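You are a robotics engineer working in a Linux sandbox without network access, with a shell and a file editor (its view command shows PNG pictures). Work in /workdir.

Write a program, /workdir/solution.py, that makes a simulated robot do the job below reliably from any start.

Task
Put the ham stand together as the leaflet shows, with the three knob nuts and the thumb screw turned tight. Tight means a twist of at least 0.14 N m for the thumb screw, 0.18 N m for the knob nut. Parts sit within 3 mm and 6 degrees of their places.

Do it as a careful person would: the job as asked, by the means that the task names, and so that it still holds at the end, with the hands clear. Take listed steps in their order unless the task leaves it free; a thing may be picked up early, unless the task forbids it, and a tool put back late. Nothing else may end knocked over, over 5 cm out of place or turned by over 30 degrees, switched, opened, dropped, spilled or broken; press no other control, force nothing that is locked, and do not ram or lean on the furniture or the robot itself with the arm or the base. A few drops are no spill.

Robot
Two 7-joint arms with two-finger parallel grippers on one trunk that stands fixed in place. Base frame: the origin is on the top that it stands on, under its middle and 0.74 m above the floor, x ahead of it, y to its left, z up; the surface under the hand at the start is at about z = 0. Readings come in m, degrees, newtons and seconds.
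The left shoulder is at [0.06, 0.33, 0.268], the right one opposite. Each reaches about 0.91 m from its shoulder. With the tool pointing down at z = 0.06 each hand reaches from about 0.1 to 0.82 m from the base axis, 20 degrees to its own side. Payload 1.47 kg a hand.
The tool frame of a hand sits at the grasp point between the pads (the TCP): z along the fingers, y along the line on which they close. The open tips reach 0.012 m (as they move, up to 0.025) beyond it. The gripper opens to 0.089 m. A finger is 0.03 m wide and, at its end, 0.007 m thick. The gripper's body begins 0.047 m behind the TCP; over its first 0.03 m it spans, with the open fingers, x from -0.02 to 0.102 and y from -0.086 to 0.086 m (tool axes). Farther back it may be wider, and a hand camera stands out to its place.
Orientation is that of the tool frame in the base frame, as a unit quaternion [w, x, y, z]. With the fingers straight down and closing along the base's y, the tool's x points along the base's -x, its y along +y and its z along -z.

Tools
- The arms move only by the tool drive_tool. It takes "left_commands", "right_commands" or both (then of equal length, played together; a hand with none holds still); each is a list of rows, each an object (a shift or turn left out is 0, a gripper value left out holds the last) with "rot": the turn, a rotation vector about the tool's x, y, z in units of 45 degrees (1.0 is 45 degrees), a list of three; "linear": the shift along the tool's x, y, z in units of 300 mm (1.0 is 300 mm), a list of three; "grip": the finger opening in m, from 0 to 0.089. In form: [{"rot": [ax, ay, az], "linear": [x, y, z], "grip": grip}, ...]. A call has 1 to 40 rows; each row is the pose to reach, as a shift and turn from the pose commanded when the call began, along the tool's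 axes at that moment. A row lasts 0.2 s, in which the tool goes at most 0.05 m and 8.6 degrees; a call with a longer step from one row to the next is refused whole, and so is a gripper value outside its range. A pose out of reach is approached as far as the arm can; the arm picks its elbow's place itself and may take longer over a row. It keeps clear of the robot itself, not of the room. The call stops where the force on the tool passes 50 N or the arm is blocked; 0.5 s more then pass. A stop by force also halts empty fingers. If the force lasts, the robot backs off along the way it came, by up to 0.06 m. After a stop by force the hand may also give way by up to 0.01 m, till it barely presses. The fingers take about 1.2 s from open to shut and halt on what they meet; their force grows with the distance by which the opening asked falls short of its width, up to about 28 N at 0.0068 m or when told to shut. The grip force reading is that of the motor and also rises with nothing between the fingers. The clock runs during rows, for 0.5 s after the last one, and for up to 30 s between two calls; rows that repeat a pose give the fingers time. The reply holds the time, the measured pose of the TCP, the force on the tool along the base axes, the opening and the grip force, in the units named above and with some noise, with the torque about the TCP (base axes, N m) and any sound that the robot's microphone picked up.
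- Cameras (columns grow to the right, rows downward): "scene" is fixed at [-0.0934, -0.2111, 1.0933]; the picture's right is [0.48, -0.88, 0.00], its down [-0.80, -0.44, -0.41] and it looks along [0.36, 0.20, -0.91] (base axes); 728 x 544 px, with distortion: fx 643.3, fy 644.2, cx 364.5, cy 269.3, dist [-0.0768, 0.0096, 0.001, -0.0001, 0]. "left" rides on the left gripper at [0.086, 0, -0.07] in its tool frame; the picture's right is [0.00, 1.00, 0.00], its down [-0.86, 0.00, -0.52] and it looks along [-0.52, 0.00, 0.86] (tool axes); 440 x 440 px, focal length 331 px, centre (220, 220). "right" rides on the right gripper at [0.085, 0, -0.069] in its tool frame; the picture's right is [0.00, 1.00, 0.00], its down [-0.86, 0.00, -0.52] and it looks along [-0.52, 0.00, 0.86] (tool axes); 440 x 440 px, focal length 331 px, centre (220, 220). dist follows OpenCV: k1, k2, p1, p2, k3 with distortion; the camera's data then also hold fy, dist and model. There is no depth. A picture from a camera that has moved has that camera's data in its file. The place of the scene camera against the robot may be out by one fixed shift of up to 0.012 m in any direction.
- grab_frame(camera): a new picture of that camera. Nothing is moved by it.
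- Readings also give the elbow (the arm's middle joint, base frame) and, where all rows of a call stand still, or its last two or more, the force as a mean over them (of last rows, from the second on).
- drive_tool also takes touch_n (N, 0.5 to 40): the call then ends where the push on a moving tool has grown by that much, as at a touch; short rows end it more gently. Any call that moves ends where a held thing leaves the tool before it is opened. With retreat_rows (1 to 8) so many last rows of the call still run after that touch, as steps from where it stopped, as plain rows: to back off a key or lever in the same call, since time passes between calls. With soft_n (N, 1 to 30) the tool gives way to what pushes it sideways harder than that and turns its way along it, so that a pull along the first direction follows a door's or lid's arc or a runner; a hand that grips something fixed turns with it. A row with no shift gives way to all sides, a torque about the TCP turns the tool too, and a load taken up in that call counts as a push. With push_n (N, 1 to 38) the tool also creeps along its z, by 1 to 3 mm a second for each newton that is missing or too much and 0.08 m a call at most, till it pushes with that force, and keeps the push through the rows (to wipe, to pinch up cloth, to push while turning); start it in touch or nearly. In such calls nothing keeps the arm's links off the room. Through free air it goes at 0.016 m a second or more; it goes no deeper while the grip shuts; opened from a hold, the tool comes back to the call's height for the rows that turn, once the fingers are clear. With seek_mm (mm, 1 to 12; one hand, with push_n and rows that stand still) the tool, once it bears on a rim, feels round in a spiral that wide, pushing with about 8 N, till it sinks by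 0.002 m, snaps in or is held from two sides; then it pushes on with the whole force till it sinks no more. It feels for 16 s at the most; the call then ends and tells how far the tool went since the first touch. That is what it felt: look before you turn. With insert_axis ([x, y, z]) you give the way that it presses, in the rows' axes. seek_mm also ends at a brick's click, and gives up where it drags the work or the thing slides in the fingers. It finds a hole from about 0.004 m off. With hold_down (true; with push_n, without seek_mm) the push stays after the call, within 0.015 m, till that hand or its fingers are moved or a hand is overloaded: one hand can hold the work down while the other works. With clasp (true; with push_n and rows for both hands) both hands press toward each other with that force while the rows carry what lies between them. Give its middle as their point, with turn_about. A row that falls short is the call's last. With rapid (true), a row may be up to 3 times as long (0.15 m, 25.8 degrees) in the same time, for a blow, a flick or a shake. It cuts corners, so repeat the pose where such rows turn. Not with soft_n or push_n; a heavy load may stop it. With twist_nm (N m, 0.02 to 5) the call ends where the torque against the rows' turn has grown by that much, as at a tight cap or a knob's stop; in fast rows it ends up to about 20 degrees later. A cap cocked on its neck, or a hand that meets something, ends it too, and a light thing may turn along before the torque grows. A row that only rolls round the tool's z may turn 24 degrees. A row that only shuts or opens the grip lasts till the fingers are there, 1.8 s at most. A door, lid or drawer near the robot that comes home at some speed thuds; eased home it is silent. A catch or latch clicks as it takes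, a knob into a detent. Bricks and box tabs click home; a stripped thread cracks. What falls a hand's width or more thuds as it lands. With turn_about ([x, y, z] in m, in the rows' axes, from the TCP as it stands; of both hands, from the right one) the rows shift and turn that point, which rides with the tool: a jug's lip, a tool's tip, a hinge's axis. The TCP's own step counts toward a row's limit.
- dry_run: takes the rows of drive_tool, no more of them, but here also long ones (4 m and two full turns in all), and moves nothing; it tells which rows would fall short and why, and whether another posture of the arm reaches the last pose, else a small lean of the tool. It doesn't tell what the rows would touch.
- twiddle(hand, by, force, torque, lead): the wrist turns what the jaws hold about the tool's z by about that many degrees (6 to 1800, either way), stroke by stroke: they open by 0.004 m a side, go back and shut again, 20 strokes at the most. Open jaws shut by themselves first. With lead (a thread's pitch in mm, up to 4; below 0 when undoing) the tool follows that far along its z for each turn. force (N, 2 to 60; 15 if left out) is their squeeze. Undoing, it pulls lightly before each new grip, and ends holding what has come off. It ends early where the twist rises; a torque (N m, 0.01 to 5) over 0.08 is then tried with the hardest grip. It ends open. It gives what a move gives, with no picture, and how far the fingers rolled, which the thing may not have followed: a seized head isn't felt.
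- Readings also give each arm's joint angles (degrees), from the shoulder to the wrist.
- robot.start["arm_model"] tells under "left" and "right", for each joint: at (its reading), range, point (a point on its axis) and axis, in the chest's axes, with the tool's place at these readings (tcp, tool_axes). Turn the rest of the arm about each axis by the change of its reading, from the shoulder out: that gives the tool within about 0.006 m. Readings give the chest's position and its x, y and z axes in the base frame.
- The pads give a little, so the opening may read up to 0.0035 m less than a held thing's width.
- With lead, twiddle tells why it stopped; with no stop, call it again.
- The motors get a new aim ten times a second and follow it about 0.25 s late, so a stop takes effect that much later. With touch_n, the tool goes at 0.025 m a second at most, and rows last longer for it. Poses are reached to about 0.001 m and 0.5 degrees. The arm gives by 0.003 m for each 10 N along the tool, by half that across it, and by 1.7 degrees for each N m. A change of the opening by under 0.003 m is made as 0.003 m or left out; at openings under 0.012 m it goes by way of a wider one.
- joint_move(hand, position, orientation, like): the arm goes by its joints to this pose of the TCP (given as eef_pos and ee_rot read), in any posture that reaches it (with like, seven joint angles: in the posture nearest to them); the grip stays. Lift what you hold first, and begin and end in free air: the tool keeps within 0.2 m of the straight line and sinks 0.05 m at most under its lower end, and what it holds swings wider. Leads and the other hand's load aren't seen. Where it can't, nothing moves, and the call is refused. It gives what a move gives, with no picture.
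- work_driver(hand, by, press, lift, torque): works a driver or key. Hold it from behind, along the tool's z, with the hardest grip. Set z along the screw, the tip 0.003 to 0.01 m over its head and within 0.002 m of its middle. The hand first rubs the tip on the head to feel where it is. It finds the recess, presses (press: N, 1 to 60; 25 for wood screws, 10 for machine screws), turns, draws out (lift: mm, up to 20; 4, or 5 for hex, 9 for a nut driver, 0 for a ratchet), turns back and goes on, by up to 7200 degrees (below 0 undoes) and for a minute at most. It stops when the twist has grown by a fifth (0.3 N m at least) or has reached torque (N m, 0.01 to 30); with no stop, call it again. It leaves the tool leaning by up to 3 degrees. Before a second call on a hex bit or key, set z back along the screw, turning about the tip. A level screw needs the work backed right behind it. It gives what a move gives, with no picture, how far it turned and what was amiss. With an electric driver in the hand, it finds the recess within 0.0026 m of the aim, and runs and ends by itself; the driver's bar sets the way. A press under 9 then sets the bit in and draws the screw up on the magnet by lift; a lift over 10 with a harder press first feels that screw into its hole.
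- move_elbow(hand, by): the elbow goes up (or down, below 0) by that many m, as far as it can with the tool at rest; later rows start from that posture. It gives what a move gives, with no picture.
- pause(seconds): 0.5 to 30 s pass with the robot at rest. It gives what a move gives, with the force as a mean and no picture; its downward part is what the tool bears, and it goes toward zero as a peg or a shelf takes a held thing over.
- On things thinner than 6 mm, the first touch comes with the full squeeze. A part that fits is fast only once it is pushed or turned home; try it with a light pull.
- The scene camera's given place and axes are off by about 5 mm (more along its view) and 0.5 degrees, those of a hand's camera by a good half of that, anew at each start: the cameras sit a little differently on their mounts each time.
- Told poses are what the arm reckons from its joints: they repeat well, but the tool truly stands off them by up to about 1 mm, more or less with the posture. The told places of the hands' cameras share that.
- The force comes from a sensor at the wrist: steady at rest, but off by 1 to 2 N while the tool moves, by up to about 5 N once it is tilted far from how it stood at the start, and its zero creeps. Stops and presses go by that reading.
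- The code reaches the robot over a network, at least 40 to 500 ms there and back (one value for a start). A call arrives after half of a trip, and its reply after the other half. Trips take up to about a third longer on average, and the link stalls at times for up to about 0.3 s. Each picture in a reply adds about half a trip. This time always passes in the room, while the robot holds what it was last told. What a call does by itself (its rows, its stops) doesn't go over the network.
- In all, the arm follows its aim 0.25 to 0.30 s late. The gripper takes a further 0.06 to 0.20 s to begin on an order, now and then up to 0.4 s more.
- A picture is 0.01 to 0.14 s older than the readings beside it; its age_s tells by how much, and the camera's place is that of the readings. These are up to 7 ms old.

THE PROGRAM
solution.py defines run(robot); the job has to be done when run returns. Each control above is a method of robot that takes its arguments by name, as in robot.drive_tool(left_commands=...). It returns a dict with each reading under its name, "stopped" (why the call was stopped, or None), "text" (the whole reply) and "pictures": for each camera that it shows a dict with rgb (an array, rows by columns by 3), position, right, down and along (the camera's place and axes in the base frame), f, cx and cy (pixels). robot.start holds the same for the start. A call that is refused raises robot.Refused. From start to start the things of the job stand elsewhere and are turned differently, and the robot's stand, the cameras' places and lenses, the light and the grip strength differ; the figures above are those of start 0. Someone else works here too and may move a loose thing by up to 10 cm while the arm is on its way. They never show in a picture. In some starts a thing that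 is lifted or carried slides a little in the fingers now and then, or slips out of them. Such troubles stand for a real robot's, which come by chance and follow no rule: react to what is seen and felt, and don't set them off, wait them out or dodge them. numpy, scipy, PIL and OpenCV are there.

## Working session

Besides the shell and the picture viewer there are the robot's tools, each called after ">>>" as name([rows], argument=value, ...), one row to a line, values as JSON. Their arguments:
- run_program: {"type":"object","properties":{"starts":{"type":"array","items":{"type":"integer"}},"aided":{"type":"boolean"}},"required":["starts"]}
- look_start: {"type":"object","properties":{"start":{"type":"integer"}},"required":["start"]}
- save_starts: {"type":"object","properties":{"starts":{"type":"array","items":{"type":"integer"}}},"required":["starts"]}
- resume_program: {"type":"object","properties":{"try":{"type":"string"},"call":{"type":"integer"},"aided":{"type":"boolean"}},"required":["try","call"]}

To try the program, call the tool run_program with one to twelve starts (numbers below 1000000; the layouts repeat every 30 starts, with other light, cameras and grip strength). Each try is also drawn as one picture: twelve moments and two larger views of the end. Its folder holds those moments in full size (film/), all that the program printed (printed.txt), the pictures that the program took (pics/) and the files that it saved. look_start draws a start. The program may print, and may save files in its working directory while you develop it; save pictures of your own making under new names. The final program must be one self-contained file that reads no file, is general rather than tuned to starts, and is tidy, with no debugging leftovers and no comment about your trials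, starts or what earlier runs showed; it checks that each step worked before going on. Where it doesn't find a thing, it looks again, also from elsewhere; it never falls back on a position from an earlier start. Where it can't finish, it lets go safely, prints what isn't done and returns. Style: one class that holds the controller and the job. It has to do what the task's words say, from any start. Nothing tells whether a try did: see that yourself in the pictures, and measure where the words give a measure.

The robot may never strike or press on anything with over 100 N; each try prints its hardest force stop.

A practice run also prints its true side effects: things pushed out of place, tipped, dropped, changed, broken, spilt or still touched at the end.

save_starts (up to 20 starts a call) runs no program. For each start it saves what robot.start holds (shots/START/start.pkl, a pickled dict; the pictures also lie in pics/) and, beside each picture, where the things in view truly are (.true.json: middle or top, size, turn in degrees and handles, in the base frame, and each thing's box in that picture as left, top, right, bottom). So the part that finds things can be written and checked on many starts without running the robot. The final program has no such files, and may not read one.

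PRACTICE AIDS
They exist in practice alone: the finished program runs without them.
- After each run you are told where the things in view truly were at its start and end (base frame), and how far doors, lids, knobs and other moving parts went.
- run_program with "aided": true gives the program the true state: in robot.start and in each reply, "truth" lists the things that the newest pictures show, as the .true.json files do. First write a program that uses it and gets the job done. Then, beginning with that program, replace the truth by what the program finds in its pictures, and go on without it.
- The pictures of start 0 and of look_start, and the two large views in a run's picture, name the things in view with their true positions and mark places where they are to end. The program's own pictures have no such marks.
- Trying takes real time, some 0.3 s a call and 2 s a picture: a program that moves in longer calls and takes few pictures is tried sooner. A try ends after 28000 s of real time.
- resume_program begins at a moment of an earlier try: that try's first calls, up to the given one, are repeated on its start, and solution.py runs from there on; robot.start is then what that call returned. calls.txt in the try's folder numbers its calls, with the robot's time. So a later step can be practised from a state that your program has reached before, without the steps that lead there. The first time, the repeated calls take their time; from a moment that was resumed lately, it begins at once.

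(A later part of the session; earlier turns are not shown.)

```bash
cd /workdir; sed -n 277,376p src/e_job.py
```

```text
        for rack, flip in itertools.product([thing for thing in self.fixtures if thing.kind == "rack"], (0, 180)):
            guesses = [thing_at(kind, rack.pose @ turn(z=flip) @ slot, sunk=0.03) for kind, slot in RACK.items()]
            fits = [fitted(guess, views, self.things(), spread(3, 3, 1, 0.5, 0.5, 2)) for guess in guesses]
            ways.append([fit for fit in fits if fit.support > 0.6])
        return max(ways, key=lambda fits: sum(fit.support for fit in fits))

    def sighted(self, thing, views, unsure, wider, pivot=None, doubt=0.6):
        """The thing's pose in these views if they show it about where it should be, else None.

        A pose farther off, within wider, is believed only if its support is clearly better, and beyond doubt.
        """
        near, far = (fitted(thing, views, self.things(), one, pivot) for one in (unsure, wider))
        fit = far if far.support > max(near.support + 0.06, doubt) else near
        return fit.pose if fit.support > 0.5 and fit.length > 40 else None

    def resight(self, thing, views, unsure, wider):
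        pose = self.sighted(thing, views, unsure, wider)
        if pose is None:
            thing.lost = True
            raise RuntimeError(f"the {thing.kind} is not where it was")
        self.note(thing, pose)

    def sight_turn(self, part, views, yaws):
        """Notes the part as turned by the one of these angles that fits the views best."""
        def support(pose):
            part.pose = pose
            return fitted(part, views, self.things(), spread(0.5, 0.5, 1, 0.3, 0.3, (yaws[1] - yaws[0]) / 3)).support

        part.pose = max([part.pose @ turn(z=yaw) for yaw in yaws], key=support)

    def sight_held(self, view):
        """Notes how the held part sits in the fingers. One that isn't seen there is put back where it came from."""
        part, rider = self.held, view.riders[1]
        pivot = view.tool @ shift(*moved(inverse(part.grip.pose), part.grip.point))
        if part.kind in ("nut", "screw"):
            self.sight_turn(rider, [view], range(-15, 16, 3))
        pose = self.sighted(rider, [view], spread(0.7, 0.3, 0.4, 0.3, 0.5, 0.4), spread(4, 0.5, 4, 0.7, 7, 0.7), pivot, 0.75)
        if pose is None:
            self.put_back()
            raise RuntimeError(f"the {part.kind} is not seen in the fingers")
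        rider.pose, part.grip.pose = pose, inverse(pose) @ view.tool
        part.pose = self.tool() @ inverse(part.grip.pose)

    def sight_seat(self, step, views):
        """Notes where the board is, and the part that takes this step's one."""
        board, bearer = self.mounted["board"], self.mounted[step.on]
        unsure = spread(1.5, 1.5, 0.2, 0.03, 0.03, 0.5)
        if fitted(board, views, self.things(), unsure).length > 250:
            self.resight(board, views, unsure, spread(8, 8, 0.2, 0.03, 0.03, 3))
        if bearer is not board:
            pose = self.sighted(bearer, views, spread(0.7, 0.7, 0.2, 0.5, 0.5, 2), spread(1.5, 1.5, 0.5, 1.5, 1.5, 5))
            bearer.pose = bearer.pose if pose is None else pose

    def vantage(self, point, height, views=()):
        """A view down on a point from about this height, and from another side than these views; None if there is none."""
        poses = np.array([shift(*point) @ turn(z=yaw) @ DOWN @ shift(slant * height - 0.086, 0, 0.07 - height)
                          for yaw in range(0, 360, 20) for slant in (0.45, 0.8)])
        dislike = [3 * hidden(point[None] + (0, 0, 0.03), eye, self.things())[0]
                   + sum(4 * math.exp(-np.linalg.norm(eye - view.told[:3, 3]) / 0.08) for view in views)
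                   for eye in (poses @ self.cameras[self.hand].mount)[:, :3, 3]]
        costs = {hand: self.access(hand, poses, self.balls(), self.things()) + dislike + (hand != self.hand)
                 for hand in ([self.hand] if self.held else HANDS)}
        hand = min(costs, key=lambda one: costs[one].min())
        if not np.isfinite(costs[hand].min()):
            return None
        self.take_turn(hand)
        self.travel(poses[costs[hand].argmin()], None if self.held else WIDEST)
        return self.look()

    def find(self, thing):
        """Finds a thing that isn't where it was: from round about that place, else by a new survey."""
        spot, views = moved(thing.pose, thing.shape.middle) * (1, 1, 0), []
        along, guesses = (self.mounted.values(), None) if thing.kind == "board" else ([thing], [thing.pose])
        for height in (0.27, 0.42):
            for _ in range(3):
                views += filter(None, [self.vantage(spot, height + thing.shape.radius / 2, views)])
            found = views and searched(thing.kind, views, self.things(*along), self.outline, guesses)
            if found:
                self.note(thing, found.pose)
                thing.sunk *= math.dist(moved(thing.pose, thing.shape.middle)[:2], spot[:2]) < 0.01
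                thing.lost = False
                return
        if self.held:
            self.put_back()
        self.survey()

    # ----------------------------------------------------------------------------------- planning

    def dare_more(self):
        self.balked, self.margin = [], max(self.margin - MARGIN, -2 * MARGIN)

    def at_a_loss(self, trouble):
        """Ends this go, and lets the next one plan with less caution."""
        self.dare_more()
        raise RuntimeError(trouble)

    def access(self, hand, poses, balls, things, back=0.0, rise=0.0):
        """What it costs a hand to work at each pose, with room to back off along the tool and to rise."""
        costs, things = np.zeros(len(poses)), things + self.parked(hand)
        stops = [poses, *[shift(z=up) @ poses for up in np.arange(rise, 0.005, -0.02)],
```

```bash
cd /workdir; sed -n 620,860p src/e_job.py
```

```text
        self.drive(line(self.tool(), shift(*(pose - board.pose)[:3, 3]) @ self.tool(), 0.005), touch_n=25)
        self.release()
        self.resight(board, [self.look()], spread(2, 2, 0.2, 0.03, 0.03, 2), spread(5, 5, 0.2, 0.03, 0.03, 6))

    def above(self, step):
        """How far the held part is above its seat."""
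        middle = self.held.shape.middle
        return moved(inverse(self.seat(step)) @ self.held.pose, middle)[2] - middle[2]

    def set_in(self, step, way):
        """Brings the held part over its seat, lines it up by eye, and lowers it by touch."""
        def target(height):
            return shift(z=height) @ self.seats(step).poses[way] @ self.held.grip.pose

        views = []
        for height, lead in ((step.entry + LIFT, self.travel), (step.entry + 0.008, self.move)):
            lead(target(height))
            views.append(self.look())
            self.sight_held(views[-1])
            self.sight_seat(step, views)
        self.move(target(step.entry + 0.003))
        for height, stride in ((step.entry - 0.005, 0.0012), (0.004, 0.005), (-0.004, 0.0012)):
            if height < self.above(step) and self.feel(target(height), 4 if step.twist else 6, stride):
                break
        enough = step.entry - 0.003 if step.twist else min(0.0025, step.entry / 4)
        if self.above(step) > enough:
            self.press([self.tool()] * 3, 10, seek_mm=3)
        if self.above(step) > enough:
            self.move(shift(z=step.entry + 0.02 - self.above(step)) @ self.tool())
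            self.balked.append((self.hand, target(0.0)))
            raise RuntimeError(f"the {step.name} did not go in")
        if step.twist:
            self.drive([swung(self.tool(), self.held.pose[:3, 3], -yaw) for yaw in range(5, 31, 5)], push_n=3)

    # ------------------------------------------------------------------------------------ turning

    def strokes(self, arc, width):
        """Turns the knob on by quick strokes, most of a turn in all. Tells whether its twist rose."""
        marks = [*arc[:-1:3], arc[-1]]
        poses, openings = marks + marks[::-1], [width - SQUEEZE] * len(marks) + [width + 0.008] * len(marks)
        count = 40 // len(poses)
        return bool(self.drive(poses * count, openings * count, twist_nm=0.22))

    def rewind(self, arc, width):
        self.fingers(width + 0.008)
        self.move(arc[0])

    def tighten(self, step, arc, width):
        """Turns the knob on in small steps, till it is well tight or the fingers slip. Tells the twist that it bore."""
        self.rewind(arc, width)
        idle, twists, most = self.reading("torque")[2], [0.0] * 3, 0.0
        self.fingers(width - SQUEEZE)
        for count in range(3 * min(len(arc) - 1, 8)):
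            self.drive([self.tool() @ turn(z=NOTCH / 3)] * 2)
            twists.append(self.reading("torque")[2] - idle)
            twist = np.mean(twists[-3:])
            most = max(most, twist)
            if most > step.twist + 0.09 or (most > step.twist and twist < most - 0.06) or (count > 7 and max(twists) < 0.07):
                break
        return most

    def turn_home(self, step, arc, width):
        """Runs the knob down its thread till it proves tight in two grips. Tells whether it did, and then still holds it."""
        for left in range(math.ceil(1.3 * step.entry / PITCH), 0, -1):
            if self.strokes(arc, width) or left == 1:
                if self.tighten(step, arc, width) > step.twist and (twist := self.tighten(step, arc, width)) > step.twist:
                    print(f"{step.name}: tightened with {twist:.2f} N m")
                    return True
                self.rewind(arc, width)
        return False

    def straighten(self, bearer):
        """Turns a part that the gripped screw has dragged along back to the middle of its play. Tells whether it is there."""
        for _ in range(5):
            views = [self.look()]
            self.sight_turn(bearer, views, range(-12, 13, 6))
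            pose = self.sighted(bearer, views, spread(0.7, 0.7, 0.3, 0.5, 0.5, 3), spread(2, 2, 0.5, 1.5, 1.5, 5))
            if pose is None:
                break
            bearer.pose, off = pose, heading(inverse(self.mounted["board"].pose) @ pose)
            if abs(off) < 2:
                return True
            beyond = off - np.clip(off, -PLAY, PLAY)
            self.drive([self.tool() @ turn(z=roll) for roll in (*np.linspace(0, off + beyond, 8), off, off)])
        return False

    def screw_down(self, step):
        """Turns the knob of this step till it is tight, with the hand that has more room for it."""
        knob, width = self.mounted[step.name], GRIPS[step.kind][0].width
        hand, arc = self.arc(step, self.seat(step), self.things(knob))
        if len(arc) < 5:
            self.at_a_loss(f"no hand has room to turn the {step.name}")
        self.take_turn(hand)
        self.travel(shift(z=LIFT) @ arc[0], width + 0.012)
        before = self.seat(step)
        self.sight_seat(step, [self.look()])
        arc = shift(*(self.seat(step) - before)[:3, 3]) @ arc
        self.move(shift(z=step.entry + 0.016) @ arc[0])
        self.feel(arc[0], 6)
        if apart(self.tool(), arc[0])[0] > 0.003:
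            self.balked.append((hand, arc[0]))
            self.move(shift(z=LIFT) @ arc[0])
            raise RuntimeError(f"the fingers do not get down round the {step.name}")
        tight = self.turn_home(step, arc, width)
        self.assume(step, 0.0 if tight else step.entry / 3)
        square = tight and (step.on == "board" or self.straighten(self.mounted[step.on]))
        self.fingers(width + 0.012)
        self.move(shift(z=LIFT) @ self.tool(), 0.02)
        if not square:
            raise RuntimeError(f"the {step.on} does not stand square" if tight else f"the {step.name} does not get tight")

    # -------------------------------------------------------------------------------------- steps

    def enlist(self, step, part, height):
        """Counts a loose part as this step's; a knob stands so high over its seat."""
        self.loose = [other for other in self.loose if other is not part]
        self.mounted[step.name], part.lost = part, False
        self.assume(step, height if step.twist else 0.0)

    def fetch(self, step):
        """Brings a part into this step's seat, or else to where it can be gripped better."""
        if not self.parts(step.kind):
            self.survey()
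        parts = sorted(self.parts(step.kind), key=lambda one: math.dist(one.pose[:3, 3], self.seat(step)[:3, 3]))
        parts = [self.held] if self.held else self.aboard(parts) or parts
        if not parts:
            raise RuntimeError(f"no {step.kind} is to be seen")
        direct = [(plan, part) for part in parts for plan in self.plans(part, self.seats(step))[:1]]
        plan, part = min(direct, key=lambda pair: pair[0].cost) if direct else (self.detour(parts[0], step), parts[0])
        if not plan:
            if self.margin > -2 * MARGIN:
                self.at_a_loss(f"no grip fits the {part.kind}")
            if self.held:
                self.put_back()
            else:
                self.drag(part)
            self.margin = MARGIN
            return
        if not self.held:
            self.pick(part, plan)
        if not direct:
            self.put_down(plan.pose)
            return
        self.set_in(step, plan.way)
        self.enlist(step, part, self.above(step))
        self.release()
        if not self.seated(step, [self.look()]):
            self.balked.append((plan.hand, plan.pose @ plan.grip.pose))
            raise RuntimeError(f"the {step.name} does not sit right")

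    def sits(self, step, views, slack):
        """Whether these views show the step's part square to its seat, and at most so far above it."""
        self.sight_seat(step, views)
        part = self.mounted[step.name]
        if step.twist:
            self.sight_turn(part, views, range(0, 60, 12))
        pose = self.sighted(part, views, spread(0.7, 0.7, 1, 0.7, 0.7, 3), spread(3, 3, 5, 5, 5, 6))
        if pose is None:
            return False
        part.pose, off = pose, inverse(self.seat(step)) @ pose
        angle = apart(turn(z=heading(off)) if step.twist else EYE, off)[1]
        return math.hypot(*off[:2, 3]) < 0.0026 and -0.003 < off[2, 3] < slack and angle < 5

    def check(self, step, views, slack):
        """Looks from up to three sides till it is sure that the step's part sits right. Tells whether it does."""
        least = 1 if step.twist and views else 2
        while not (len(views) >= least and self.sits(step, views, slack)):
            view = len(views) < 3 and self.vantage(self.seat(step)[:3, 3], 0.22, views)
            if not view:
                return False
            views.append(view)
        return True

    def seated(self, step, views):
        """Whether the step's part is in its seat, tight or not. If it isn't, it counts as loose and has to be found."""
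        if self.check(step, views, step.entry + 0.002 if step.twist else 0.002):
            return True
        part = self.mounted.pop(step.name)
        part.sunk, part.lost = step.entry, True
        self.loose.append(part)
        return False

    def get_ready(self, step):
        """Finds what has gone astray, which may have dropped into this step's seat, and makes room for the work."""
        if "board" not in self.mounted:
            self.unfold()
            self.survey()
        if self.held and self.held.kind != step.kind:
            self.put_back()
        if self.mounted["board"].lost:
            self.find(self.mounted["board"])
        for part in self.parts(step.kind):
            if part.lost and step.name not in self.mounted and math.dist(part.pose[:2, 3], self.seat(step)[:2, 3]) < 0.03:
                self.enlist(step, part, 0.7 * step.entry)
        if step.name in self.mounted:
            self.seated(step, [])
        while lost := [part for part in self.loose if part.lost]:
            self.find(lost[0])
        if not self.held and "cradle block" not in self.mounted:
            self.make_room()

    def advance(self, step):
        """One go at a step, from however things stand. Tells whether the step is done."""
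        self.get_ready(step)
        if step.name not in self.mounted:
            self.fetch(step)
        if step.name not in self.mounted:
            return False
        if step.twist:
            self.screw_down(step)
            if not self.check(step, [self.look()], 0.003):
                raise RuntimeError(f"the {step.name} is tight but not down on its seat")
        self.done.add(step.name)
        return True

    def mount(self, step):
        self.balked, self.margin = [], MARGIN
        for _ in range(TRIES):
            try:
                if self.advance(step):
                    return True
            except (RuntimeError, self.robot.Refused) as trouble:
                print(f"{step.name}: {trouble}")
        return False

    def work(self):
        left = list(itertools.dropwhile(self.mount, STEPS))
        try:
            if self.held:
                self.put_back()
            self.park()
        except (RuntimeError, self.robot.Refused) as trouble:
            print(trouble)
        print("Not done: " + ", ".join(step.name for step in left) if left else "The ham stand is put together.")


def run(robot):
    HamStand(robot).work()
```

```bash
cd /workdir; ls runs | tail -60; diff src/e_job.py tmp/src_v10/e_job.py; cat dev/debug.py; cat dev/stress.py
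```

```text
023_start206
023_start207
023_start208
023_start209
024_start210
024_start215
024_start216
024_start217
024_start226
024_start228
024_start232
024_start235
024_start236
024_start237
024_start238
024_start239
025_start13
025_start20
025_start28
025_start3
026_start13
026_start20
026_start28
026_start3
027_start244
027_start246
027_start247
027_start249
027_start250
027_start254
027_start257
027_start259
027_start261
027_start263
027_start265
027_start268
028_start270
028_start271
028_start272
028_start275
028_start278
028_start281
028_start282
028_start286
028_start288
028_start294
028_start297
028_start299
029_start300
029_start302
029_start305
029_start307
029_start308
029_start312
029_start318
029_start323
029_start325
029_start327
029_start328
029_start329
173,176c173,174
<         like = postures(self.arms[self.hand], pose[None])[0][0] + (-swivel, 0, swivel, 0, 0, 0, 0)
<         if swivel:
<             pose = forward(self.arms[self.hand], like[None])[0][0]
<         x, y, z, w = Rotation.from_matrix(pose[:3, :3]).as_quat().tolist()
---
>         arm, (x, y, z, w) = self.arms[self.hand], Rotation.from_matrix(pose[:3, :3]).as_quat().tolist()
>         like = postures(arm, pose[None])[0][0] + (-swivel, 0, swivel, 0, 0, 0, 0)
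668c666
<         """Turns the knob on in small steps, till it is well tight or the fingers slip. Tells the twist that it bore."""
---
>         """Turns the knob on in small steps, till it is well tight or the fingers slip. Tells whether it is tight."""
679c677
<         return most
---
>         return most > step.twist
682c680
<         """Runs the knob down its thread till it proves tight in two grips. Tells whether it did, and then still holds it."""
---
>         """Runs the knob down its thread and tightens it. Tells whether it got tight, and then still holds it."""
685,686c683
<                 if self.tighten(step, arc, width) > step.twist and (twist := self.tighten(step, arc, width)) > step.twist:
<                     print(f"{step.name}: tightened with {twist:.2f} N m")
---
>                 if self.tighten(step, arc, width):


# ===== development logging =====
import pickle, time, traceback, sys
KINDS={'ham stand board':'board','column':'column','square arm':'arm','hoop':'hoop','cradle block':'block','swivel cradle':'cradle','drip dish':'dish','knob nut':'nut','thumb screw':'screw','leaflet':'leaflet'}
class Spy:
    def __init__(s,r): s._r=r; s.start=r.start; s.Refused=r.Refused; s.n=0; s.f=open('dbg.txt','w'); s.truth=[]; s.tw=[]; s.t0=time.time()
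    def say(s,*a): print(*a,file=s.f,flush=True)
    def __getattr__(s,name):
        f=getattr(s._r,name)
        def g(**kw):
            s.n+=1
            try: o=f(**kw)
            except s.Refused as e: s.say(s.n,name,'REFUSED',e); raise
            if name=='grab_frame': s.truth=o.get('truth') or []; s.say(s.n,'pic',kw['camera']); return o
            h=s.job.hand; who=[]; fr=sys._getframe()
            while fr:
                if fr.f_code.co_name in('feel','fingers','travel','move','park','strokes','tighten','straighten','vantage','set_in','grasp','release','put_down','make_room','screw_down','pick') and fr.f_code.co_name not in who: who.append(fr.f_code.co_name)
                fr=fr.f_back
            s.tw.append(o[h+'_torque'][2])
            if o['time_s']>CAP: raise TimeoutError('time cap')
            rows=kw.get(h+'_commands',[]); opt={k:(v if not isinstance(v,float) else round(v,2)) for k,v in kw.items() if k in('touch_n','push_n','seek_mm','twist_nm','soft_n')}
            extra={k:v for k,v in o.items() if not k.startswith(('left_','right_','chest','text','truth','pic','stopped','time_s')) and 'joints allow' not in k}
            s.say(s.n,f"{o['time_s']:.0f}s",name[:5],'<'.join(who[:2]),h[0],len(rows),opt or '',np.round(np.array(o[h+'_eef_pos'])*1000,1).tolist(),'y%.1f'%heading(Rotation.from_quat(np.roll(o[h+'_ee_rot'],-1)).as_matrix()),'F',o.get(h+'_mean force',o[h+'_contact_force']),'T',o[h+'_torque'],'w',o[h+'_width'],o[h+'_gripper_force'],'j',[round(a) for a in o[h+'_joint angles'][1:4]],(o['stopped'] or '').replace('; the commanded pose is now the measured one',''),extra or '')
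            return o
        return g
class Debug(HamStand):
    def __init__(s,r):
        super().__init__(Spy(r)); s.robot.job=s; s.say=s.robot.say; s.fits=[]; s.views={}
    def look(s):
        v=super().look(); v.n=s.robot.n; v.truth=s.robot.truth
        s.views[v.n]=dict(hand=s.hand,told=v.told,tool=v.tool,focal=v.focal,centre=v.centre,error=v.camera.error,table=getattr(v.camera,'table',None),width=v.width,held=[(r.kind,r.pose) for r in v.riders[1:]],truth=v.truth)
        return v
    def find(s,thing):
        rec=dict(kind=thing.kind,prior=thing.pose,first=s.robot.n,others=[(t.kind,t.pose) for t in s.things(thing)],outline=s.outline,find=True); s.fits.append(rec); s.say('-- find',len(s.fits)-1,thing.kind,np.round(thing.pose[:3,3]*1000).tolist())
        try: super().find(thing)
        finally: rec['last']=s.robot.n
        rec['pose']=thing.pose; s.robot.truth=[t for n,v in s.views.items() if n>rec['first'] for t in v['truth']]
        s.say('   found',not thing.lost,np.round(moved(thing.pose,thing.shape.middle)*1000).tolist(),s.err(thing.kind,thing.pose))
    def err(s,kind,pose):
        sh=SHAPES[kind]; p=moved(pose,sh.corners); c=moved(pose,sh.middle)
        T=[t for t in s.robot.truth if KINDS.get(t['name'])==kind]
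        if not T: return ''
        t=min(T,key=lambda t:math.dist(t['centre'],c)); m=360/sh.turns
        return 'err %s yaw%.0f tilt %.0f/%s'%(np.round((c-t['centre'])*1000,1).tolist(),(heading(pose)-t['yaw']+m/2)%m-m/2,math.degrees(math.acos(np.clip(pose[2,2],-1,1))),t['tilt'])
    def sighted(s,thing,views,unsure,wider,pivot=None,doubt=.6):
        fs=[fitted(thing,views,s.things(),one,pivot) for one in(unsure,wider)]
        pose=super().sighted(thing,views,unsure,wider,pivot,doubt)
        d=lambda p:'%s %.1fd'%(np.round((moved(p,thing.shape.middle)-moved(thing.pose,thing.shape.middle))*1000,1).tolist(),apart(p,thing.pose)[1])
        s.say('   fit',len(s.fits),thing.kind,'held' if pivot is not None else '','%.2f/%.2f L%.0f'%(fs[0].support,fs[1].support,fs[0].length),*(['NONE'] if pose is None else [d(pose),s.err(thing.kind,pose)]))
        for v in views: s.views[v.n].update(error=v.camera.error,table=v.camera.table,held=[(r.kind,r.pose) for r in v.riders[1:]])
        s.fits.append(dict(kind=thing.kind,prior=thing.pose,pose=pose,views=[v.n for v in views],others=[(t.kind,t.pose) for t in s.things(thing)],unsure=unsure,wider=wider,pivot=pivot,truth=s.robot.truth,near=fs[0].pose,far=fs[1].pose))
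        return pose
    def take_stock(s,views):
        t=time.process_time(); ok=super().take_stock(views); s.robot.truth=[t for v in views for t in v.truth]
        s.say('STOCK',ok,'cpu %.1f'%(time.process_time()-t))
        for t in s.things()[3:]: s.say('   ',t.kind,np.round(t.pose[:3,3]*1000,1).tolist(),'%.0f'%heading(t.pose),'%.2f'%getattr(t,'support',0),s.err(t.kind,t.pose))
        return ok
    def advance(s,step):
        s.say('== STEP',step.name,'after call',s.robot.n)
        try: return super().advance(step)
        except RuntimeError as e: s.say('!! TROUBLE',e); raise
        finally: pickle.dump((s.views,s.fits),open('fits.pkl','wb'))
    def mount(s,step):
        if s.mounted and step.on not in s.mounted: return True
        ok=super().mount(step)
        if not ok:
            s.say('!!!! FAILED',step.name); print('FAILED',step.name)
            if s.held: s.put_back()
        return True
    def grasp(s,part,plan):
        s.say('-- grasp',part.kind,plan.hand,'lean %.0f > %.0f'%(lean(part.pose@plan.grip.pose),lean(plan.pose@plan.grip.pose)),'w',plan.grip.width); super().grasp(part,plan)
    def above(s,step):
        a=super().above(step); off=inverse(s.seat(step))@s.held.pose
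        if getattr(s,'_n',0)!=s.robot.n: s._n=s.robot.n; s.say('   above',np.round(off[:3,3]*1000,1).tolist())
        return a
    def sits(s,step,views,slack):
        m=super().sits(step,views,slack); off=inverse(s.seat(step))@s.mounted[step.name].pose; s.say('   misfit',step.name,np.round(off[:3,3]*1000,1).tolist(),'%.1f'%heading(off),m); return m
    def tighten(s,*a):
        s.robot.tw=[]; r=super().tighten(*a); s.say('   TW',r,s.robot.tw[3:]); return r
    def straighten(s,b):
        r=super().straighten(b); s.say('   STRAIGHT',r,'%.1f'%heading(inverse(s.mounted['board'].pose)@b.pose)); return r
_new_view=new_view
def new_view(picture,camera,position,width):
    v=_new_view(picture,camera,position,width); v.width=width; return v
def run(robot):
    job=Debug(robot)
    try: job.work()
    except Exception: job.say(traceback.format_exc()); print(traceback.format_exc()[-600:])
    job.say('END',job.state['time_s'],'wall',round(time.time()-job.robot.t0))
TRIES=8; CAP=1550


# ===== practice only: lets parts fall on purpose, and leaves the knobs loose =====
_Debug=Debug
class Debug(_Debug):
    def __init__(s,r):
        super().__init__(r); s.rng=np.random.default_rng(int(abs(sum(r.start['left_eef_pos'])*1e4+r.start['pictures']['left']['rgb'].sum())))
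        s.drops={st.name:1 for st in STEPS}; s.drops.update({'second knob nut':0,'drip dish':2,'swivel cradle':2}); s.surveys=0; s.dragged=set()
    def screw_down(s,step):
        hand,arc=s.arc(step,s.seat(step),s.things(s.mounted[step.name])); s.say('   arc',hand,len(arc))
        if len(arc)<5: s.at_a_loss('no room to turn')
    def check(s,step,views,slack): return super().check(step,views,step.entry+.002 if step.twist else slack)
    def survey(s):
        if 'board' in s.mounted:
            s.say('!! NOT FOUND'); s.surveys+=1
            lost=[t for t in s.loose if t.lost]
            for t in lost:   # go on with the true place as an obstacle only
                s.loose=[o for o in s.loose if o is not t]
            raise GiveUp()
        super().survey()
    def drag(s,part):
        st=s.way_out(part); b=moved(part.pose,part.shape.middle); s.say('-- DRAG',part.kind,np.round(b*1000).tolist(),'by',np.round(st*1000).tolist())
        super().drag(part); s.find(part); s.say('-- DRAGGED',part.kind,np.round((moved(part.pose,part.shape.middle)-b)*1000).tolist(),'of',np.round(st*1000).tolist())
    def get_ready(s,step):
        super().get_ready(step)
        if s.held or step.name in s.mounted: return
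        for p in s.parts(step.kind)[:1]:
            if not p.sunk and step.name not in s.dragged and s.rng.random()<(.5 if step.kind in('hoop','arm') else .12):
                s.dragged.add(step.name); s.drag(p)
    def mount(s,step):
        try: return super().mount(step)
        except GiveUp: s.say('!!!! FAILED',step.name); print('GAVE UP',step.name); return True
    def set_in(s,step,way):
        if not s.drops[step.name]: return super().set_in(step,way)
        s.drops[step.name]-=1; part=s.held
        goal=shift(z=step.entry+LIFT)@s.seats(step).poses[way]@part.grip.pose
        rows=route(s.arms[s.hand],s.tool(),goal,s.balls(),s.things()+s.parked(s.hand),0.0)
        if not rows: return super().set_in(step,way)
        fine=[p for pair in zip([s.tool(),*rows],rows) for p in between(*pair,1)]
        bearers=[s.mounted['board']]+[t for t in s.fixtures if t.kind!='leaflet']
        over=[k for k,p in enumerate(fine) if k>0 and min(box_distance(t,moved(p@inverse(part.grip.pose),part.shape.middle)[None]*(1,1,0))[0] for t in bearers)<0.02]
        u=s.rng.random(); w=part.grip.width
        if u<.25 or not over:
            s.travel(goal)
            if u<.08: s.move(shift(z=.008-LIFT)@goal)
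            rows=[s.tool()]; ops=[w+.004]; kind='hover'
        else:
            k=s.rng.choice(over); rows=(fine+[fine[-1]]*2)[:k+2]; ops=[None]*k+[w+.004]*2; kind='way %d/%d'%(k,len(fine))
        s.held=None; s.drive(rows,ops); s.fingers(max(0,w-SQUEEZE)); part.pose=s.tool()@inverse(part.grip.pose); part.lost=True
        s.say('-- DROP',part.kind,kind); raise RuntimeError('slipped (on purpose)')
class GiveUp(Exception): pass
TRIES=10; CAP=1300
```

```bash
cd /workdir; cat src/a_geometry.py | sed -n 1,90p; cat src/c_vision.py
```

```text
"""Puts the ham stand together as its leaflet shows.

The hand cameras find each part by its outline and its edges. A part is picked with a grip that
also fits at its place (by way of the table if there is none), set in by touch and checked by eye.
Poses are 4 x 4 matrices in the base frame, in metres; shapes are written in millimetres.
"""
import contextlib
import functools
import itertools
import math
from types import SimpleNamespace as Record

import cv2
import numpy as np
from scipy import fft
from scipy.spatial import ConvexHull
from scipy.spatial.transform import Rotation

MM = 0.001
HANDS = ("left", "right")
EYE = np.eye(4)


# ------------------------------------------------------------------------------------------ poses

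def shift(x=0.0, y=0.0, z=0.0):
    pose = np.eye(4)
    pose[:3, 3] = x, y, z
    return pose


def turn(x=0.0, y=0.0, z=0.0):
    """The pose of a rotation vector in degrees."""
    pose = np.eye(4)
    pose[:3, :3] = cv2.Rodrigues(np.radians([x, y, z]))[0]
    return pose


def frame(axes, origin):
    """The pose with these three axes, made exactly square."""
    left, _, right = np.linalg.svd(np.transpose(axes))
    pose = shift(*origin)
    pose[:3, :3] = left @ right
    return pose


def inverse(pose):
    return np.linalg.inv(pose)


def moved(pose, points):
    return points @ pose[:3, :3].T + pose[:3, 3]


def rotation_vector(pose):
    """A pose's rotation vector in degrees."""
    return Rotation.from_matrix(pose[:3, :3]).as_rotvec(degrees=True)


def apart(one, other):
    """The distance and the angle between two poses."""
    step = inverse(one) @ other
    return np.linalg.norm(step[:3, 3]), np.linalg.norm(rotation_vector(step))


def heading(pose):
    return math.degrees(math.atan2(pose[1, 0], pose[0, 0]))


def swung(pose, point, z, x=0.0, y=0.0):
    """The pose turned about a point, by a rotation vector in the base's axes."""
    return shift(*point) @ turn(x, y, z) @ shift(*-point) @ pose


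def between(one, other, count):
    """Poses that lead in a straight line to the other pose, without the first."""
    step = inverse(one) @ other
    spin = rotation_vector(step)
    return [one @ shift(*step[:3, 3] * k / count) @ turn(*spin * k / count) for k in range(1, count + 1)]


def unit(vectors):
    return vectors / np.maximum(np.linalg.norm(vectors, axis=-1, keepdims=True), 1e-12)


# ----------------------------------------------------------------------------------------- seeing

# Log red / green, log blue / green and a range of log brightness, all against the table's green.
PALETTE = (("green", 0.0, 0.0, -0.9, 0.5), ("black", 0.19, 0.24, -4.0, -0.45), ("black", 0.08, 0.08, -4.0, -1.15),
           ("grey", 0.21, 0.21, -0.25, 2.0), ("wood", 0.43, -0.09, 0.05, 1.0), ("orange", 0.51, -0.1, -1.5, -0.15),
           ("brown", 0.51, 0.03, -1.5, -0.35), ("red", 0.85, 0.2, -1.5, 0.5), ("brass", 0.43, -0.4, -1.3, 0.6))
ALIKE = {"mirror": {"grey": 1.0}, "grey": {"grey": 1.0, "wood": 0.6, "orange": 0.6, "brown": 0.6, "black": 0.6},
         "wood": {"wood": 1.0, "orange": 0.6}, "orange": {"orange": 1.0, "wood": 0.7, "brown": 0.7},
         "brown": {"brown": 1.0, "orange": 0.8}, "black": {"black": 1.0}, "red": {"red": 1.0}}
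STANDS_OUT = {"mirror": ("wood", "orange", "brown"), "brown": ("wood", "orange"), "orange": ("wood", "orange"),
              "black": ("wood", "orange", "brown", "mirror"), "red": ("wood", "orange", "brown", "mirror", "black")}
# Turns after which a thing looks nearly, but not quite, the same.
REVERSALS = {"board": turn(z=180), "tray": turn(z=180), "block": turn(z=180), "hoop": shift(z=0.139) @ turn(x=180)}
FAINT = 0.016  # the step in felt brightness that counts as half an edge
CELL = 0.004  # of the map of the table
CORNER = np.array([-0.2, -1.0])
CELLS = (275, 500)


def spread(x, y, z, about_x, about_y, about_z):
    """How unsure a pose is, from millimetres and degrees."""
    return np.r_[np.array([x, y, z]) * MM, np.radians([about_x, about_y, about_z])]


def log_light(rgb):
    return np.log(cv2.GaussianBlur(rgb.astype(np.float32), (0, 0), 0.8) + 5)


def table_light(views):
    """The log colour of the table, which is the greenest fifth of these views."""
    light = np.vstack([log_light(view.rgb).reshape(-1, 3)[::7] for view in views])
    green = light @ (-1, 2, -1)
    return np.median(light[green > np.percentile(green, 80)], 0)


def colour_shares(view):
    """For each colour of the palette, how likely each pixel has it; also how likely it is darker than a shadow."""
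    light = log_light(view.rgb) - view.camera.table
    red, blue, bright = np.minimum(light[..., 0] - light[..., 1], 0.85), light[..., 2] - light[..., 1], light.mean(2)
    misfits = np.array([((red - a) ** 2 + (blue - b) ** 2) / 0.06 ** 2 + (bright - np.clip(bright, low, high)) ** 2 / 0.1 ** 2
                        for _, a, b, low, high in PALETTE])
    odds = np.exp((misfits.min(0) - misfits) / 2)
    shares = {"dark": np.clip(-1 - bright / 0.4, 0, 1)}
    for (colour, *_), share in zip(PALETTE, odds / odds.sum(0)):
        shares[colour] = shares.get(colour, 0) + share
    return shares


def eye_pose(view):
    return view.told @ view.camera.error


def projected(view, points):
    """The pixels of these points, and their depths."""
    seen = moved(inverse(eye_pose(view)), points)
    return seen[..., :2] / np.maximum(seen[..., 2:], 0.01) * view.focal + view.centre, seen[..., 2]


def flattened(view, picture, corner, cell, size, height):
    """A picture of this view laid onto the level plane at a height; columns run along x, rows along y."""
    plane = inverse(eye_pose(view)) @ [[cell, 0, corner[0]], [0, cell, corner[1]], [0, 0, height], [0, 0, 1]]
    lens = np.array([[view.focal, 0, view.centre[0]], [0, view.focal, view.centre[1]], [0, 0, 1]])
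    flat = cv2.warpPerspective(picture, lens @ plane[:3], size, flags=cv2.INTER_LINEAR | cv2.WARP_INVERSE_MAP)
    flat[plane[2, 0] * np.arange(size[0]) + plane[2, 1] * np.arange(size[1])[:, None] + plane[2, 2] < 0.01] = 0
    return flat


def silhouette(view, solids, margin):
    """The pixels that these convex solids cover, each given by its corners."""
    mask = np.zeros(view.rgb.shape[:2], np.uint8)
    for corners in solids:
        pixels, depth = projected(view, corners)
        if depth.min() > 0:
            cv2.fillConvexPoly(mask, cv2.convexHull(np.round(pixels).astype(np.int32)), 1)
    return cv2.dilate(mask, np.ones((2 * margin + 1,) * 2)) > 0


def table_map(views):
    """Which cells of the map show the bare table in these views."""
    green = sum(flattened(view, colour_shares(view)["green"], CORNER, CELL, CELLS, 0.0) > 0.7 for view in views)
    return cv2.morphologyEx((green > 0).astype(np.uint8), cv2.MORPH_OPEN, np.ones((7, 7)))


def table_outline(bare):
    """The convex outline of the table, from the large patches of its map."""
    _, labels, stats, _ = cv2.connectedComponentsWithStats(bare)
    large = 1 + np.flatnonzero(stats[1:, cv2.CC_STAT_AREA] > 0.1 * stats[1:, cv2.CC_STAT_AREA].max())
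    return cv2.convexHull(cv2.findNonZero(np.isin(labels, large).astype(np.uint8)))[:, 0] * CELL + CORNER


def evidence(view, model, known, outline):
    """For each pixel: what it says for the thing's main colour, for its trim and just beside it, and whether it counts."""
    eye = eye_pose(view)
    rows, columns = np.indices(view.rgb.shape[:2])
    rays = np.dstack([columns - view.centre[0], rows - view.centre[1], np.full(rows.shape, view.focal)]) @ eye[:3, :3].T
    ground = (eye[:2, 3] + rays[..., :2] * eye[2, 3] / np.maximum(-rays[..., 2:], 1e-3) - CORNER) / CELL
    table = cv2.fillConvexPoly(np.zeros(CELLS[::-1], np.uint8), np.round((outline - CORNER) / CELL).astype(np.int32), 1)
    counts = cv2.remap(table, ground.astype(np.float32), None, cv2.INTER_NEAREST) > 0
    colours, colour, trim = view.colours, model.colour, view.colours.get(model.trim, np.zeros(rows.shape))
    own, bare = sum(share * colours[name] for name, share in ALIKE[colour].items()), colours["green"]
    for thing in known + view.riders:
        solids, backdrop = [moved(thing.pose, corners) for corners in thing.shape.solids], thing.shape.colour
        if backdrop not in STANDS_OUT.get(colour, ("wood",)):
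            counts &= ~silhouette(view, solids, 2) | (trim * (thing.shape is not model) > 0.5)
        elif backdrop in ("mirror", "black"):
            counts &= ~silhouette(view, solids, 2) | (own > 0.5)
        else:
            dull = colours["orange"] + colours["brown"] * (colour != "brown" or backdrop != "wood")
            wooden = silhouette(view, solids, 2) * (colours["wood"] + dull)
            if backdrop == "wood" and colour in ("black", "brown"):  # dark things take on the hue of its bright top
                tinged = silhouette(view, [solids[0][4:]], 0) * dull * colours["dark"]
                own, wooden = np.maximum(own, tinged), wooden - tinged
            own, bare = own * (1 - wooden), np.maximum(bare, wooden)
    near = cv2.dilate(own, np.ones((3, 3)))
    clues = [1.3 * near - 0.7 * bare * (1 - near) - 0.3 - trim, 1.5 * trim, -own - trim, np.ones(own.shape)]
    return (np.dstack(clues) * counts[..., None]).astype(np.float32)


def likely_spots(model, views, clues, heights):
    """The four points, at these heights, where the views agree best on a patch of this thing's colour."""
    maps = [sum(flattened(view, clue, CORNER, CELL, CELLS, height) for view, clue in zip(views, clues)) for height in heights]
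    shares = [-one[..., 2] / np.maximum(one[..., 3], 2) for one in maps]
    storeys = np.array([sum(weight * cv2.GaussianBlur(share, (0, 0), size * model.radius / CELL)
                            for size, weight in ((0.3, 1.0), (1.0, -0.8))) for share in shares])
    own, spots = storeys.max(0), []
    peaks = own * (own == cv2.dilate(own, np.ones((7, 7))))
    while len(spots) < 4 and peaks.max() > 0.015:
        row, column = np.unravel_index(peaks.argmax(), peaks.shape)
        spots.append(np.r_[CORNER + (column * CELL, row * CELL), heights[storeys[:, row, column].argmax()]])
        cv2.circle(peaks, (int(column), int(row)), round((0.012 + 0.5 * model.radius) / CELL), 0, -1)
    return spots


def painted(model, pose, eye, corner, cell, size, height):
    """The thing as the eye sees it against a level plane: 2 where its colour shows, 1 where another may."""
    points = moved(pose, model.rings) - eye
    flat = eye[:2] + points[:, :2] * (eye[2] - height) / np.maximum(-points[:, 2:], 0.01)
    pixels = np.round((flat - corner) / cell * 8).astype(np.int32)
    sights, normals = moved(pose, model.centres) - eye, model.normals @ pose[:3, :3].T
    facing = (unit(sights) * normals).sum(1)
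    plain = model.plain
    if model.colour == "mirror":
        plain = unit(sights)[:, 2] - 2 * facing * normals[:, 2] > -0.3
    picture = np.zeros((size, size), np.uint8)
    for face in np.argsort(-np.linalg.norm(sights, axis=1)):
        if facing[face] < 0:
            cv2.fillPoly(picture, [pixels[model.ends[face]:model.ends[face + 1]]], 1 + int(plain[face]), shift=3)
    return picture


def matched(model, poses, span, views, clues, rises=(0.0,)):
    """These poses, each shifted by up to span and by one of the rises till its picture agrees best with the views.

    The best comes first. area is how much of the thing the views show, share how far they bear that out (1 at best).
    """
    centre = moved(poses[0], model.middle)
    cell = max(1.3 * MM, model.radius / 22)
    half, play = round(1.35 * model.radius / cell) + 4, round(span / cell)
    corner, size = centre[:2] - half * cell, fft.next_fast_len(2 * (half + play) + 1, True)
    flats = np.array([[flattened(view, clue, corner - play * cell, cell, (size, size), centre[2] + rise)
                       for view, clue in zip(views, clues)] for rise in rises]).transpose(0, 1, 4, 2, 3)
    used = np.argsort(-flats[:, :, 3].sum((0, 2, 3)))[:3]
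    eyes, spectra = [eye_pose(views[k])[:3, 3] for k in used], fft.rfft2(flats[:, used, :3])
    found = []
    for pose in poses:
        pictures = [painted(model, pose, eye, corner, cell, 2 * half + 1, centre[2]) for eye in eyes]
        patterns = np.array([[picture == 2, picture == 1, (cv2.dilate(picture, np.ones((7, 7))) > 0) & (picture == 0)]
                             for picture in pictures], np.float32)
        gains = fft.irfft2((spectra * fft.rfft2(patterns, (size, size)).conj()).sum((1, 2)), (size, size))
        gains = gains[:, :2 * play + 1, :2 * play + 1]
        gains[moved(pose, model.corners)[:, 2].min() + rises < -0.004 - 0.1 * model.radius] = -1e9
        storey, row, column = np.unravel_index(gains.argmax(), gains.shape)
        judged = patterns[:, 0] + patterns[:, 1] * bool(model.trim)
        shown = flats[storey, used, 3, row:row + 2 * half + 1, column:column + 2 * half + 1] * judged
        area = max(shown.sum(), 0.6 * judged[0].sum(), 1)
        found.append(Record(pose=shift((column - play) * cell, (row - play) * cell, rises[storey]) @ pose,
                            area=area, share=gains.max() / area))
    return sorted(found, key=lambda match: -match.share * match.area)


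def resting_matches(model, spot, views, clues):
    """For each way that the thing can rest, the best match near a spot."""
    found = []
    for rest in model.rests:
        yaws = np.arange(0, 360 / (model.turns if abs(rest[2, 2]) > 0.99 else 1), 15)
        match = matched(model, [shift(*spot) @ turn(z=yaw) @ rest for yaw in yaws], 0.012 + 0.6 * model.radius, views, clues)[0]
        if match.share > 0.1:
            middle = moved(match.pose, model.middle)
            found.append(matched(model, [swung(match.pose, middle, yaw) for yaw in range(-9, 10, 3)],
                                 0.004 + 0.15 * model.radius, views, clues)[0].pose)
    return found


def tumbled_matches(model, spot, views, clues):
    """The best matches near a spot that differ from each other, with the thing turned any way."""
    spins = {tilt: math.ceil(0.1 + 19.8 * math.sin(math.radians(tilt)) / model.turns) for tilt in range(0, 181, 18)}
    poses = [shift(*spot) @ turn(z=yaw) @ turn(y=tilt) @ turn(z=spin) @ shift(*-model.middle)
             for tilt, count in spins.items() for yaw in range(0, 360, 18)
             for spin in np.linspace(0, 360 / model.turns, count, False)]
    stride, found = 0.003 + 0.08 * model.radius, []
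    for match in matched(model, poses, 0.012 + 0.5 * model.radius, views, clues, stride * np.arange(-2, 5))[:300]:
        if len(found) < 12 and all(apart(match.pose @ twin, other.pose)[1] > 30 for other in found for twin in model.twins):
            found.append(match)
    for angle in (9, 4):
        found = [matched(model, [swung(match.pose, moved(match.pose, model.middle), *spin)
                                 for spin in itertools.product((0, -angle, angle), repeat=3)],
                         stride, views, clues, stride * angle / 18 * np.arange(-1, 2))[0] for match in found]
    return [match.pose for match in found if match.share > 0]


def hidden(points, eye, things):
    """Which points have one of the things between them and the eye."""
    covered = np.zeros(len(points), bool)
    sights = unit(points - eye)
    for thing in things:
        offset = moved(thing.pose, thing.shape.middle) - eye
        near = np.flatnonzero(np.linalg.norm(np.cross(sights, offset), axis=1) < thing.shape.radius)
        planes = thing.shape.planes
        local = inverse(thing.pose)
        start = moved(local, points[near]) @ planes[..., :3].transpose(0, 2, 1) + planes[:, None, :, 3] + 0.3 * MM
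        end = (planes[..., :3] @ moved(local, eye) + planes[..., 3] + 0.3 * MM)[:, None]
        crossing = start / np.where(start == end, 1e-12, start - end)
        enter = np.where(start > 0, np.where(end > 0, 2, crossing), 0).max(2)
        leave = np.where(end > 0, crossing, 1).min(2)
        covered[near] |= (enter < leave).any(0)
    return covered


def edge_samples(view, thing, others, reach):
    """The thing's edges that this view should show, each with the edges that lie across it in the picture."""
    eye = eye_pose(view)
    edges = thing.shape.edges
    sights = moved(inverse(thing.pose), eye[:3, 3]) - edges[:, :3]
    one, other = (sights * edges[:, 6:9]).sum(1) > 0, (sights * edges[:, 9:12]).sum(1) > 0
    points = moved(thing.pose, edges[:, :3])
    pixels, depth = projected(view, points)
    shown = np.where(edges[:, 13] > 0, one ^ other, one | other) & (depth > 0.02)
    shown &= ((pixels > 3) & (pixels < np.array(view.rgb.shape[1::-1]) - 4)).all(1)
    shown[shown] = ~hidden(points[shown], eye[:3, 3], [thing] + [other for other in others if other is not thing])
    if not shown.any():
        return None
    edges, points, pixels, depth, contour = edges[shown], points[shown], pixels[shown], depth[shown], (one ^ other)[shown]
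    slopes = (view.focal * eye[:3, :2].T - (pixels - view.centre)[..., None] * eye[:3, 2]) / depth[:, None, None]
    along = (slopes @ (edges[:, 3:6] @ thing.pose[:3, :3].T)[..., None])[..., 0]
    across = unit(along)[:, ::-1] * (-1, 1)
    offsets = np.arange(-reach - 1, reach + 1.1, 0.5)
    line = pixels[:, None] + offsets[:, None] * across[:, None]
    light = sum(cv2.remap(view.light, (line + step * unit(along)[:, None]).astype(np.float32), None, cv2.INTER_CUBIC,
                          borderMode=cv2.BORDER_REPLICATE) for step in (-1.5, 0, 1.5)).clip(0) / 3
    change, felt = (np.linalg.norm(profile[:, 2:] - profile[:, :-2], axis=2) for profile in (light, light ** 0.23))
    before, peak, after = change[:, :-2], change[:, 1:-1], change[:, 2:]
    strength = np.where((peak > before) & (peak >= after), 1 - FAINT ** 2 / (felt[:, 1:-1] ** 2 + FAINT ** 2), 0)
    places = offsets[2:-2] + 0.25 * np.clip((after - before) / np.maximum(2 * peak - before - after, 1e-9), -2, 2)
    best = np.argsort(-strength, axis=1)[:, :3 + reach // 3]
    return Record(points=points, slopes=(across[:, None] @ slopes)[:, 0], contour=contour,
                  lengths=np.linalg.norm(along, axis=1) * edges[:, 12],
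                  places=np.take_along_axis(places, best, 1), strengths=np.take_along_axis(strength, best, 1))


def joined(samples):
    return Record(**{name: np.concatenate([vars(sample)[name] for sample in samples]) for name in vars(samples[0])})


def levers(samples, pivot):
    """How far each sample moves across its edge, in pixels, for a small shift and turn of this frame."""
    return np.hstack([samples.slopes @ pivot[:3, :3], np.cross(samples.points - pivot[:3, 3], samples.slopes) @ pivot[:3, :3]])


def stepped(step):
    return shift(*step[:3]) @ turn(*np.degrees(step[3:]))


def best_step(samples, lever, unsure, step, starts, widths):
    """The step, out from these starts, that lays the samples best on the picture's edges without straying far."""
    weights = samples.lengths * np.where(samples.contour, 0.25, 0.15)
    every = np.arange(len(weights))
    limit = math.ceil(np.abs(samples.places).max() + 2 * widths[0])
    offsets = np.arange(-limit, limit + 0.1, 0.25)
    for width in widths:
        pulls = samples.strengths[:, None] * np.exp(-0.5 * ((offsets[:, None] - samples.places[:, None]) / width) ** 2)
        aims, pulls = np.take_along_axis(samples.places, pulls.argmax(2), 1), pulls.max(2) * weights[:, None]
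        for repeat in range(4):
            cells = np.clip(np.round(((starts - step) @ lever.T + limit) * 4).astype(int), 0, len(offsets) - 1)
            merit = pulls[every, cells].sum(1) - 0.5 * ((starts / unsure) ** 2).sum(1)
            kept = np.argsort(-merit)[:40]
            starts, cells = starts[kept], cells[kept]
            if repeat < 3:
                pulled = lever.T * (pulls[every, cells] / width ** 2)[:, None]
                starts = np.linalg.solve(pulled @ lever + np.diag(unsure ** -2),
                                         pulled @ (aims[every, cells] + lever @ step)[..., None])[..., 0]
    return starts[0]


def fitted(thing, views, others, unsure, pivot=None):
    """The thing's pose by its edges. unsure is along and about the pivot's axes: upright ones at its foot if none.

    support is the share of its edges that the pictures show there, length how many pixels of them are in view.
    """
    if pivot is None:
        pivot = shift(*moved(thing.pose, thing.shape.middle)[:2], moved(thing.pose, thing.shape.corners)[:, 2].min())
    trial = Record(**{**vars(thing), "support": 0.0, "length": 0.0})
    nearest = min(np.linalg.norm(moved(thing.pose, thing.shape.middle) - view.told[:3, 3]) for view in views)
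    stray = (unsure[:3].max() + 0.5 * unsure[3:].max() * thing.shape.radius) * views[0].focal / nearest
    step, chance = np.zeros(6), np.random.default_rng(0)
    for reach, count in ((int(np.clip(2.5 * stray, 4, 45)), 1500), (6, 1), (3, 1), (3, 0)):
        samples = [edge_samples(view, trial, [other for other in [*others, *view.riders] if other is not thing], reach)
                   for view in views]
        if not any(samples):
            return trial
        samples = joined([sample for sample in samples if sample])
        if count:
            starts = step + chance.normal(size=(count, 6)) * unsure * np.linspace(0, 1.4, count)[:, None]
            step = best_step(samples, levers(samples, pivot @ shift(*step[:3])), unsure, step, starts,
                             np.geomspace(max(reach / 6, 1.0), 0.8, 2 + reach // 15))
            trial.pose = pivot @ stepped(step) @ inverse(pivot) @ thing.pose
    weights = samples.lengths * np.where(samples.contour, 1.0, 0.6)
    trial.length = weights.sum()
    trial.support = weights @ (samples.strengths * np.exp(-0.5 * samples.places ** 2)).max(1) / trial.length
    return trial


def calibrate(views, things):
    """Finds how a camera really sits on its hand, from its fingers and from things that several of its views show."""
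    camera, fingers = views[0].camera, views[0].riders[0]
    seen = fitted(fingers, views[:1], [], spread(3, 3, 3, 0.01, 0.01, 0.01), fingers.pose).pose
    camera.error = inverse(views[0].told) @ fingers.pose @ inverse(seen) @ eye_pose(views[0])
    things = [Record(shape=thing.shape, pose=thing.pose) for thing in things]
    unsure = np.concatenate([spread(3, 3, 3, 0.25, 0.25, 0.25)] + [spread(5, 5, 0.5, 0.1, 0.1, 2)] * len(things))
    done = np.zeros(len(unsure))
    for reach in (9, 5, 3):
        parts, rows = [], []
        for view in views:
            shown = [*things, view.riders[0]]
            for k, thing in enumerate(shown):
                samples = edge_samples(view, thing, shown, reach)
                if samples:
                    lever = np.zeros((len(samples.points), len(shown) + 1, 6))
                    lever[:, 0], lever[:, 1 + k] = -levers(samples, eye_pose(view)), levers(samples, thing.pose)
                    parts.append(samples)
                    rows.append(lever[:, :-1].reshape(len(lever), -1))
        total = best_step(joined(parts), np.vstack(rows), unsure, done, done[None], (reach / 2.5, reach / 4))
        steps, done = (total - done).reshape(-1, 6), total
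        camera.error = camera.error @ stepped(steps[0])
        for thing, step in zip(things, steps[1:]):
            thing.pose = thing.pose @ stepped(step)


def picture_pose(picture):
    return frame([picture["right"], picture["down"], picture["along"]], picture["position"])


def new_view(picture, camera, position, width):
    """A hand camera's picture, taken with the TCP at this position. Its riders are what goes along with the hand."""
    tool = picture_pose(picture) @ inverse(camera.mount)
    tool[:3, 3] = position
    light = cv2.GaussianBlur((picture["rgb"].astype(np.float32) / 255) ** 2.2, (0, 0), 0.6)
    return Record(rgb=picture["rgb"], light=light, colours=None, camera=camera, told=tool @ camera.mount,
                  focal=picture["f"], centre=np.array([picture["cx"], picture["cy"]]) - 0.5,
                  tool=tool, riders=[Record(shape=finger_shape(round(width, 4)), pose=tool)])


def floor_at(spot, known):
    """The point of the table, or of the board's top, that would bear a loose thing at this spot."""
    over = any(depth_outside(thing.shape.planes, moved(inverse(thing.pose), np.array([[*spot[:2], 0.01]]))).min() < 0
               for thing in known if thing.kind == "board")
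    return np.r_[spot[:2], 0.026 * over]


def settled(thing, known, tolerance):
    """The nearest pose in which the thing rests on what is under it, if that is within a tolerance; else its own."""
    model = thing.shape
    pose = max((thing.pose @ twin for twin in model.twins), key=lambda one: round(one[2, 2]))
    rest = max((rest @ twin for rest in model.rests for twin in model.twins), key=lambda one: one[2, :3] @ pose[2, :3])
    level = turn(z=heading(pose @ inverse(rest))) @ rest
    level = shift(*floor_at(moved(pose, model.middle), known) - moved(level, model.middle) * (1, 1, 0)) @ level
    return level if np.abs(moved(level - pose, model.corners)).max() < tolerance else pose


def best_fit(kind, resting, tumbled, views, clues, known):
    """The best fit from some poses that rest on a level and some that may not, with a merit of up to 3."""
    model, fits = SHAPES[kind], []
    loose = 2 + 30 * model.radius
    if kind in REVERSALS:
        resting, tumbled = (poses + [pose @ REVERSALS[kind] for pose in poses[:4]] for poses in (resting, tumbled))
    for pose in resting:
        fits.append(fitted(thing_at(kind, pose), views, known, spread(loose, loose, 1.5, 0.5, 0.5, 4)))
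        fits[-1].pose = settled(fits[-1], known, 1.0)
        fits[-1].bonus = 0.08 if tumbled else 0.2 * (pose[2, 2] > 0.99)
    for pose in tumbled:
        fits.append(fitted(thing_at(kind, pose), views, known, spread(3, 3, 3, 4, 4, 4), shift(*moved(pose, model.middle))))
        fits[-1].pose, fits[-1].bonus = settled(fits[-1], known, 0.002), 0.0
    for fit in fits:
        match = matched(model, [fit.pose], 0.004 + 0.03 * model.radius, views, clues)[0]
        fit.area, fit.share = match.area, match.share
        fit.merit = fit.share + 2 * (fit.support * fit.length + 40) / (fit.length + 100)
    area, length = max(fit.area for fit in fits), max(1, *[fit.length for fit in fits])
    return max(fits, key=lambda fit: fit.share * fit.area / area + 2 * (fit.support - 0.5) * fit.length / length + fit.bonus)


def searched(kind, views, known, outline, guesses=None):
    """The best match for a thing of this kind among what the known things leave unexplained, or None.

    Given a list of guesses at its pose, even an empty one, the thing may also lie tilted or on top of others.
    """
    model, fallen = SHAPES[kind], guesses is not None
    for view in views:
        view.colours = view.colours or colour_shares(view)
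    clues = [evidence(view, model, known, outline) for view in views]
    heights = min(model.middle[2], 0.02) + np.array([0, 0.025, 0.05] if fallen else [0])
    groups = [(resting_matches(model, floor_at(spot, known), views, clues),
               tumbled_matches(model, spot, views, clues) if fallen else [])
              for spot in likely_spots(model, views, clues, heights)]
    fits = [best_fit(kind, *group, views, clues, known) for group in groups + [([], guesses or [])] if any(map(len, group))]
    return max((fit for fit in fits if fit.merit > 1.65), key=lambda fit: fit.merit, default=None)
```

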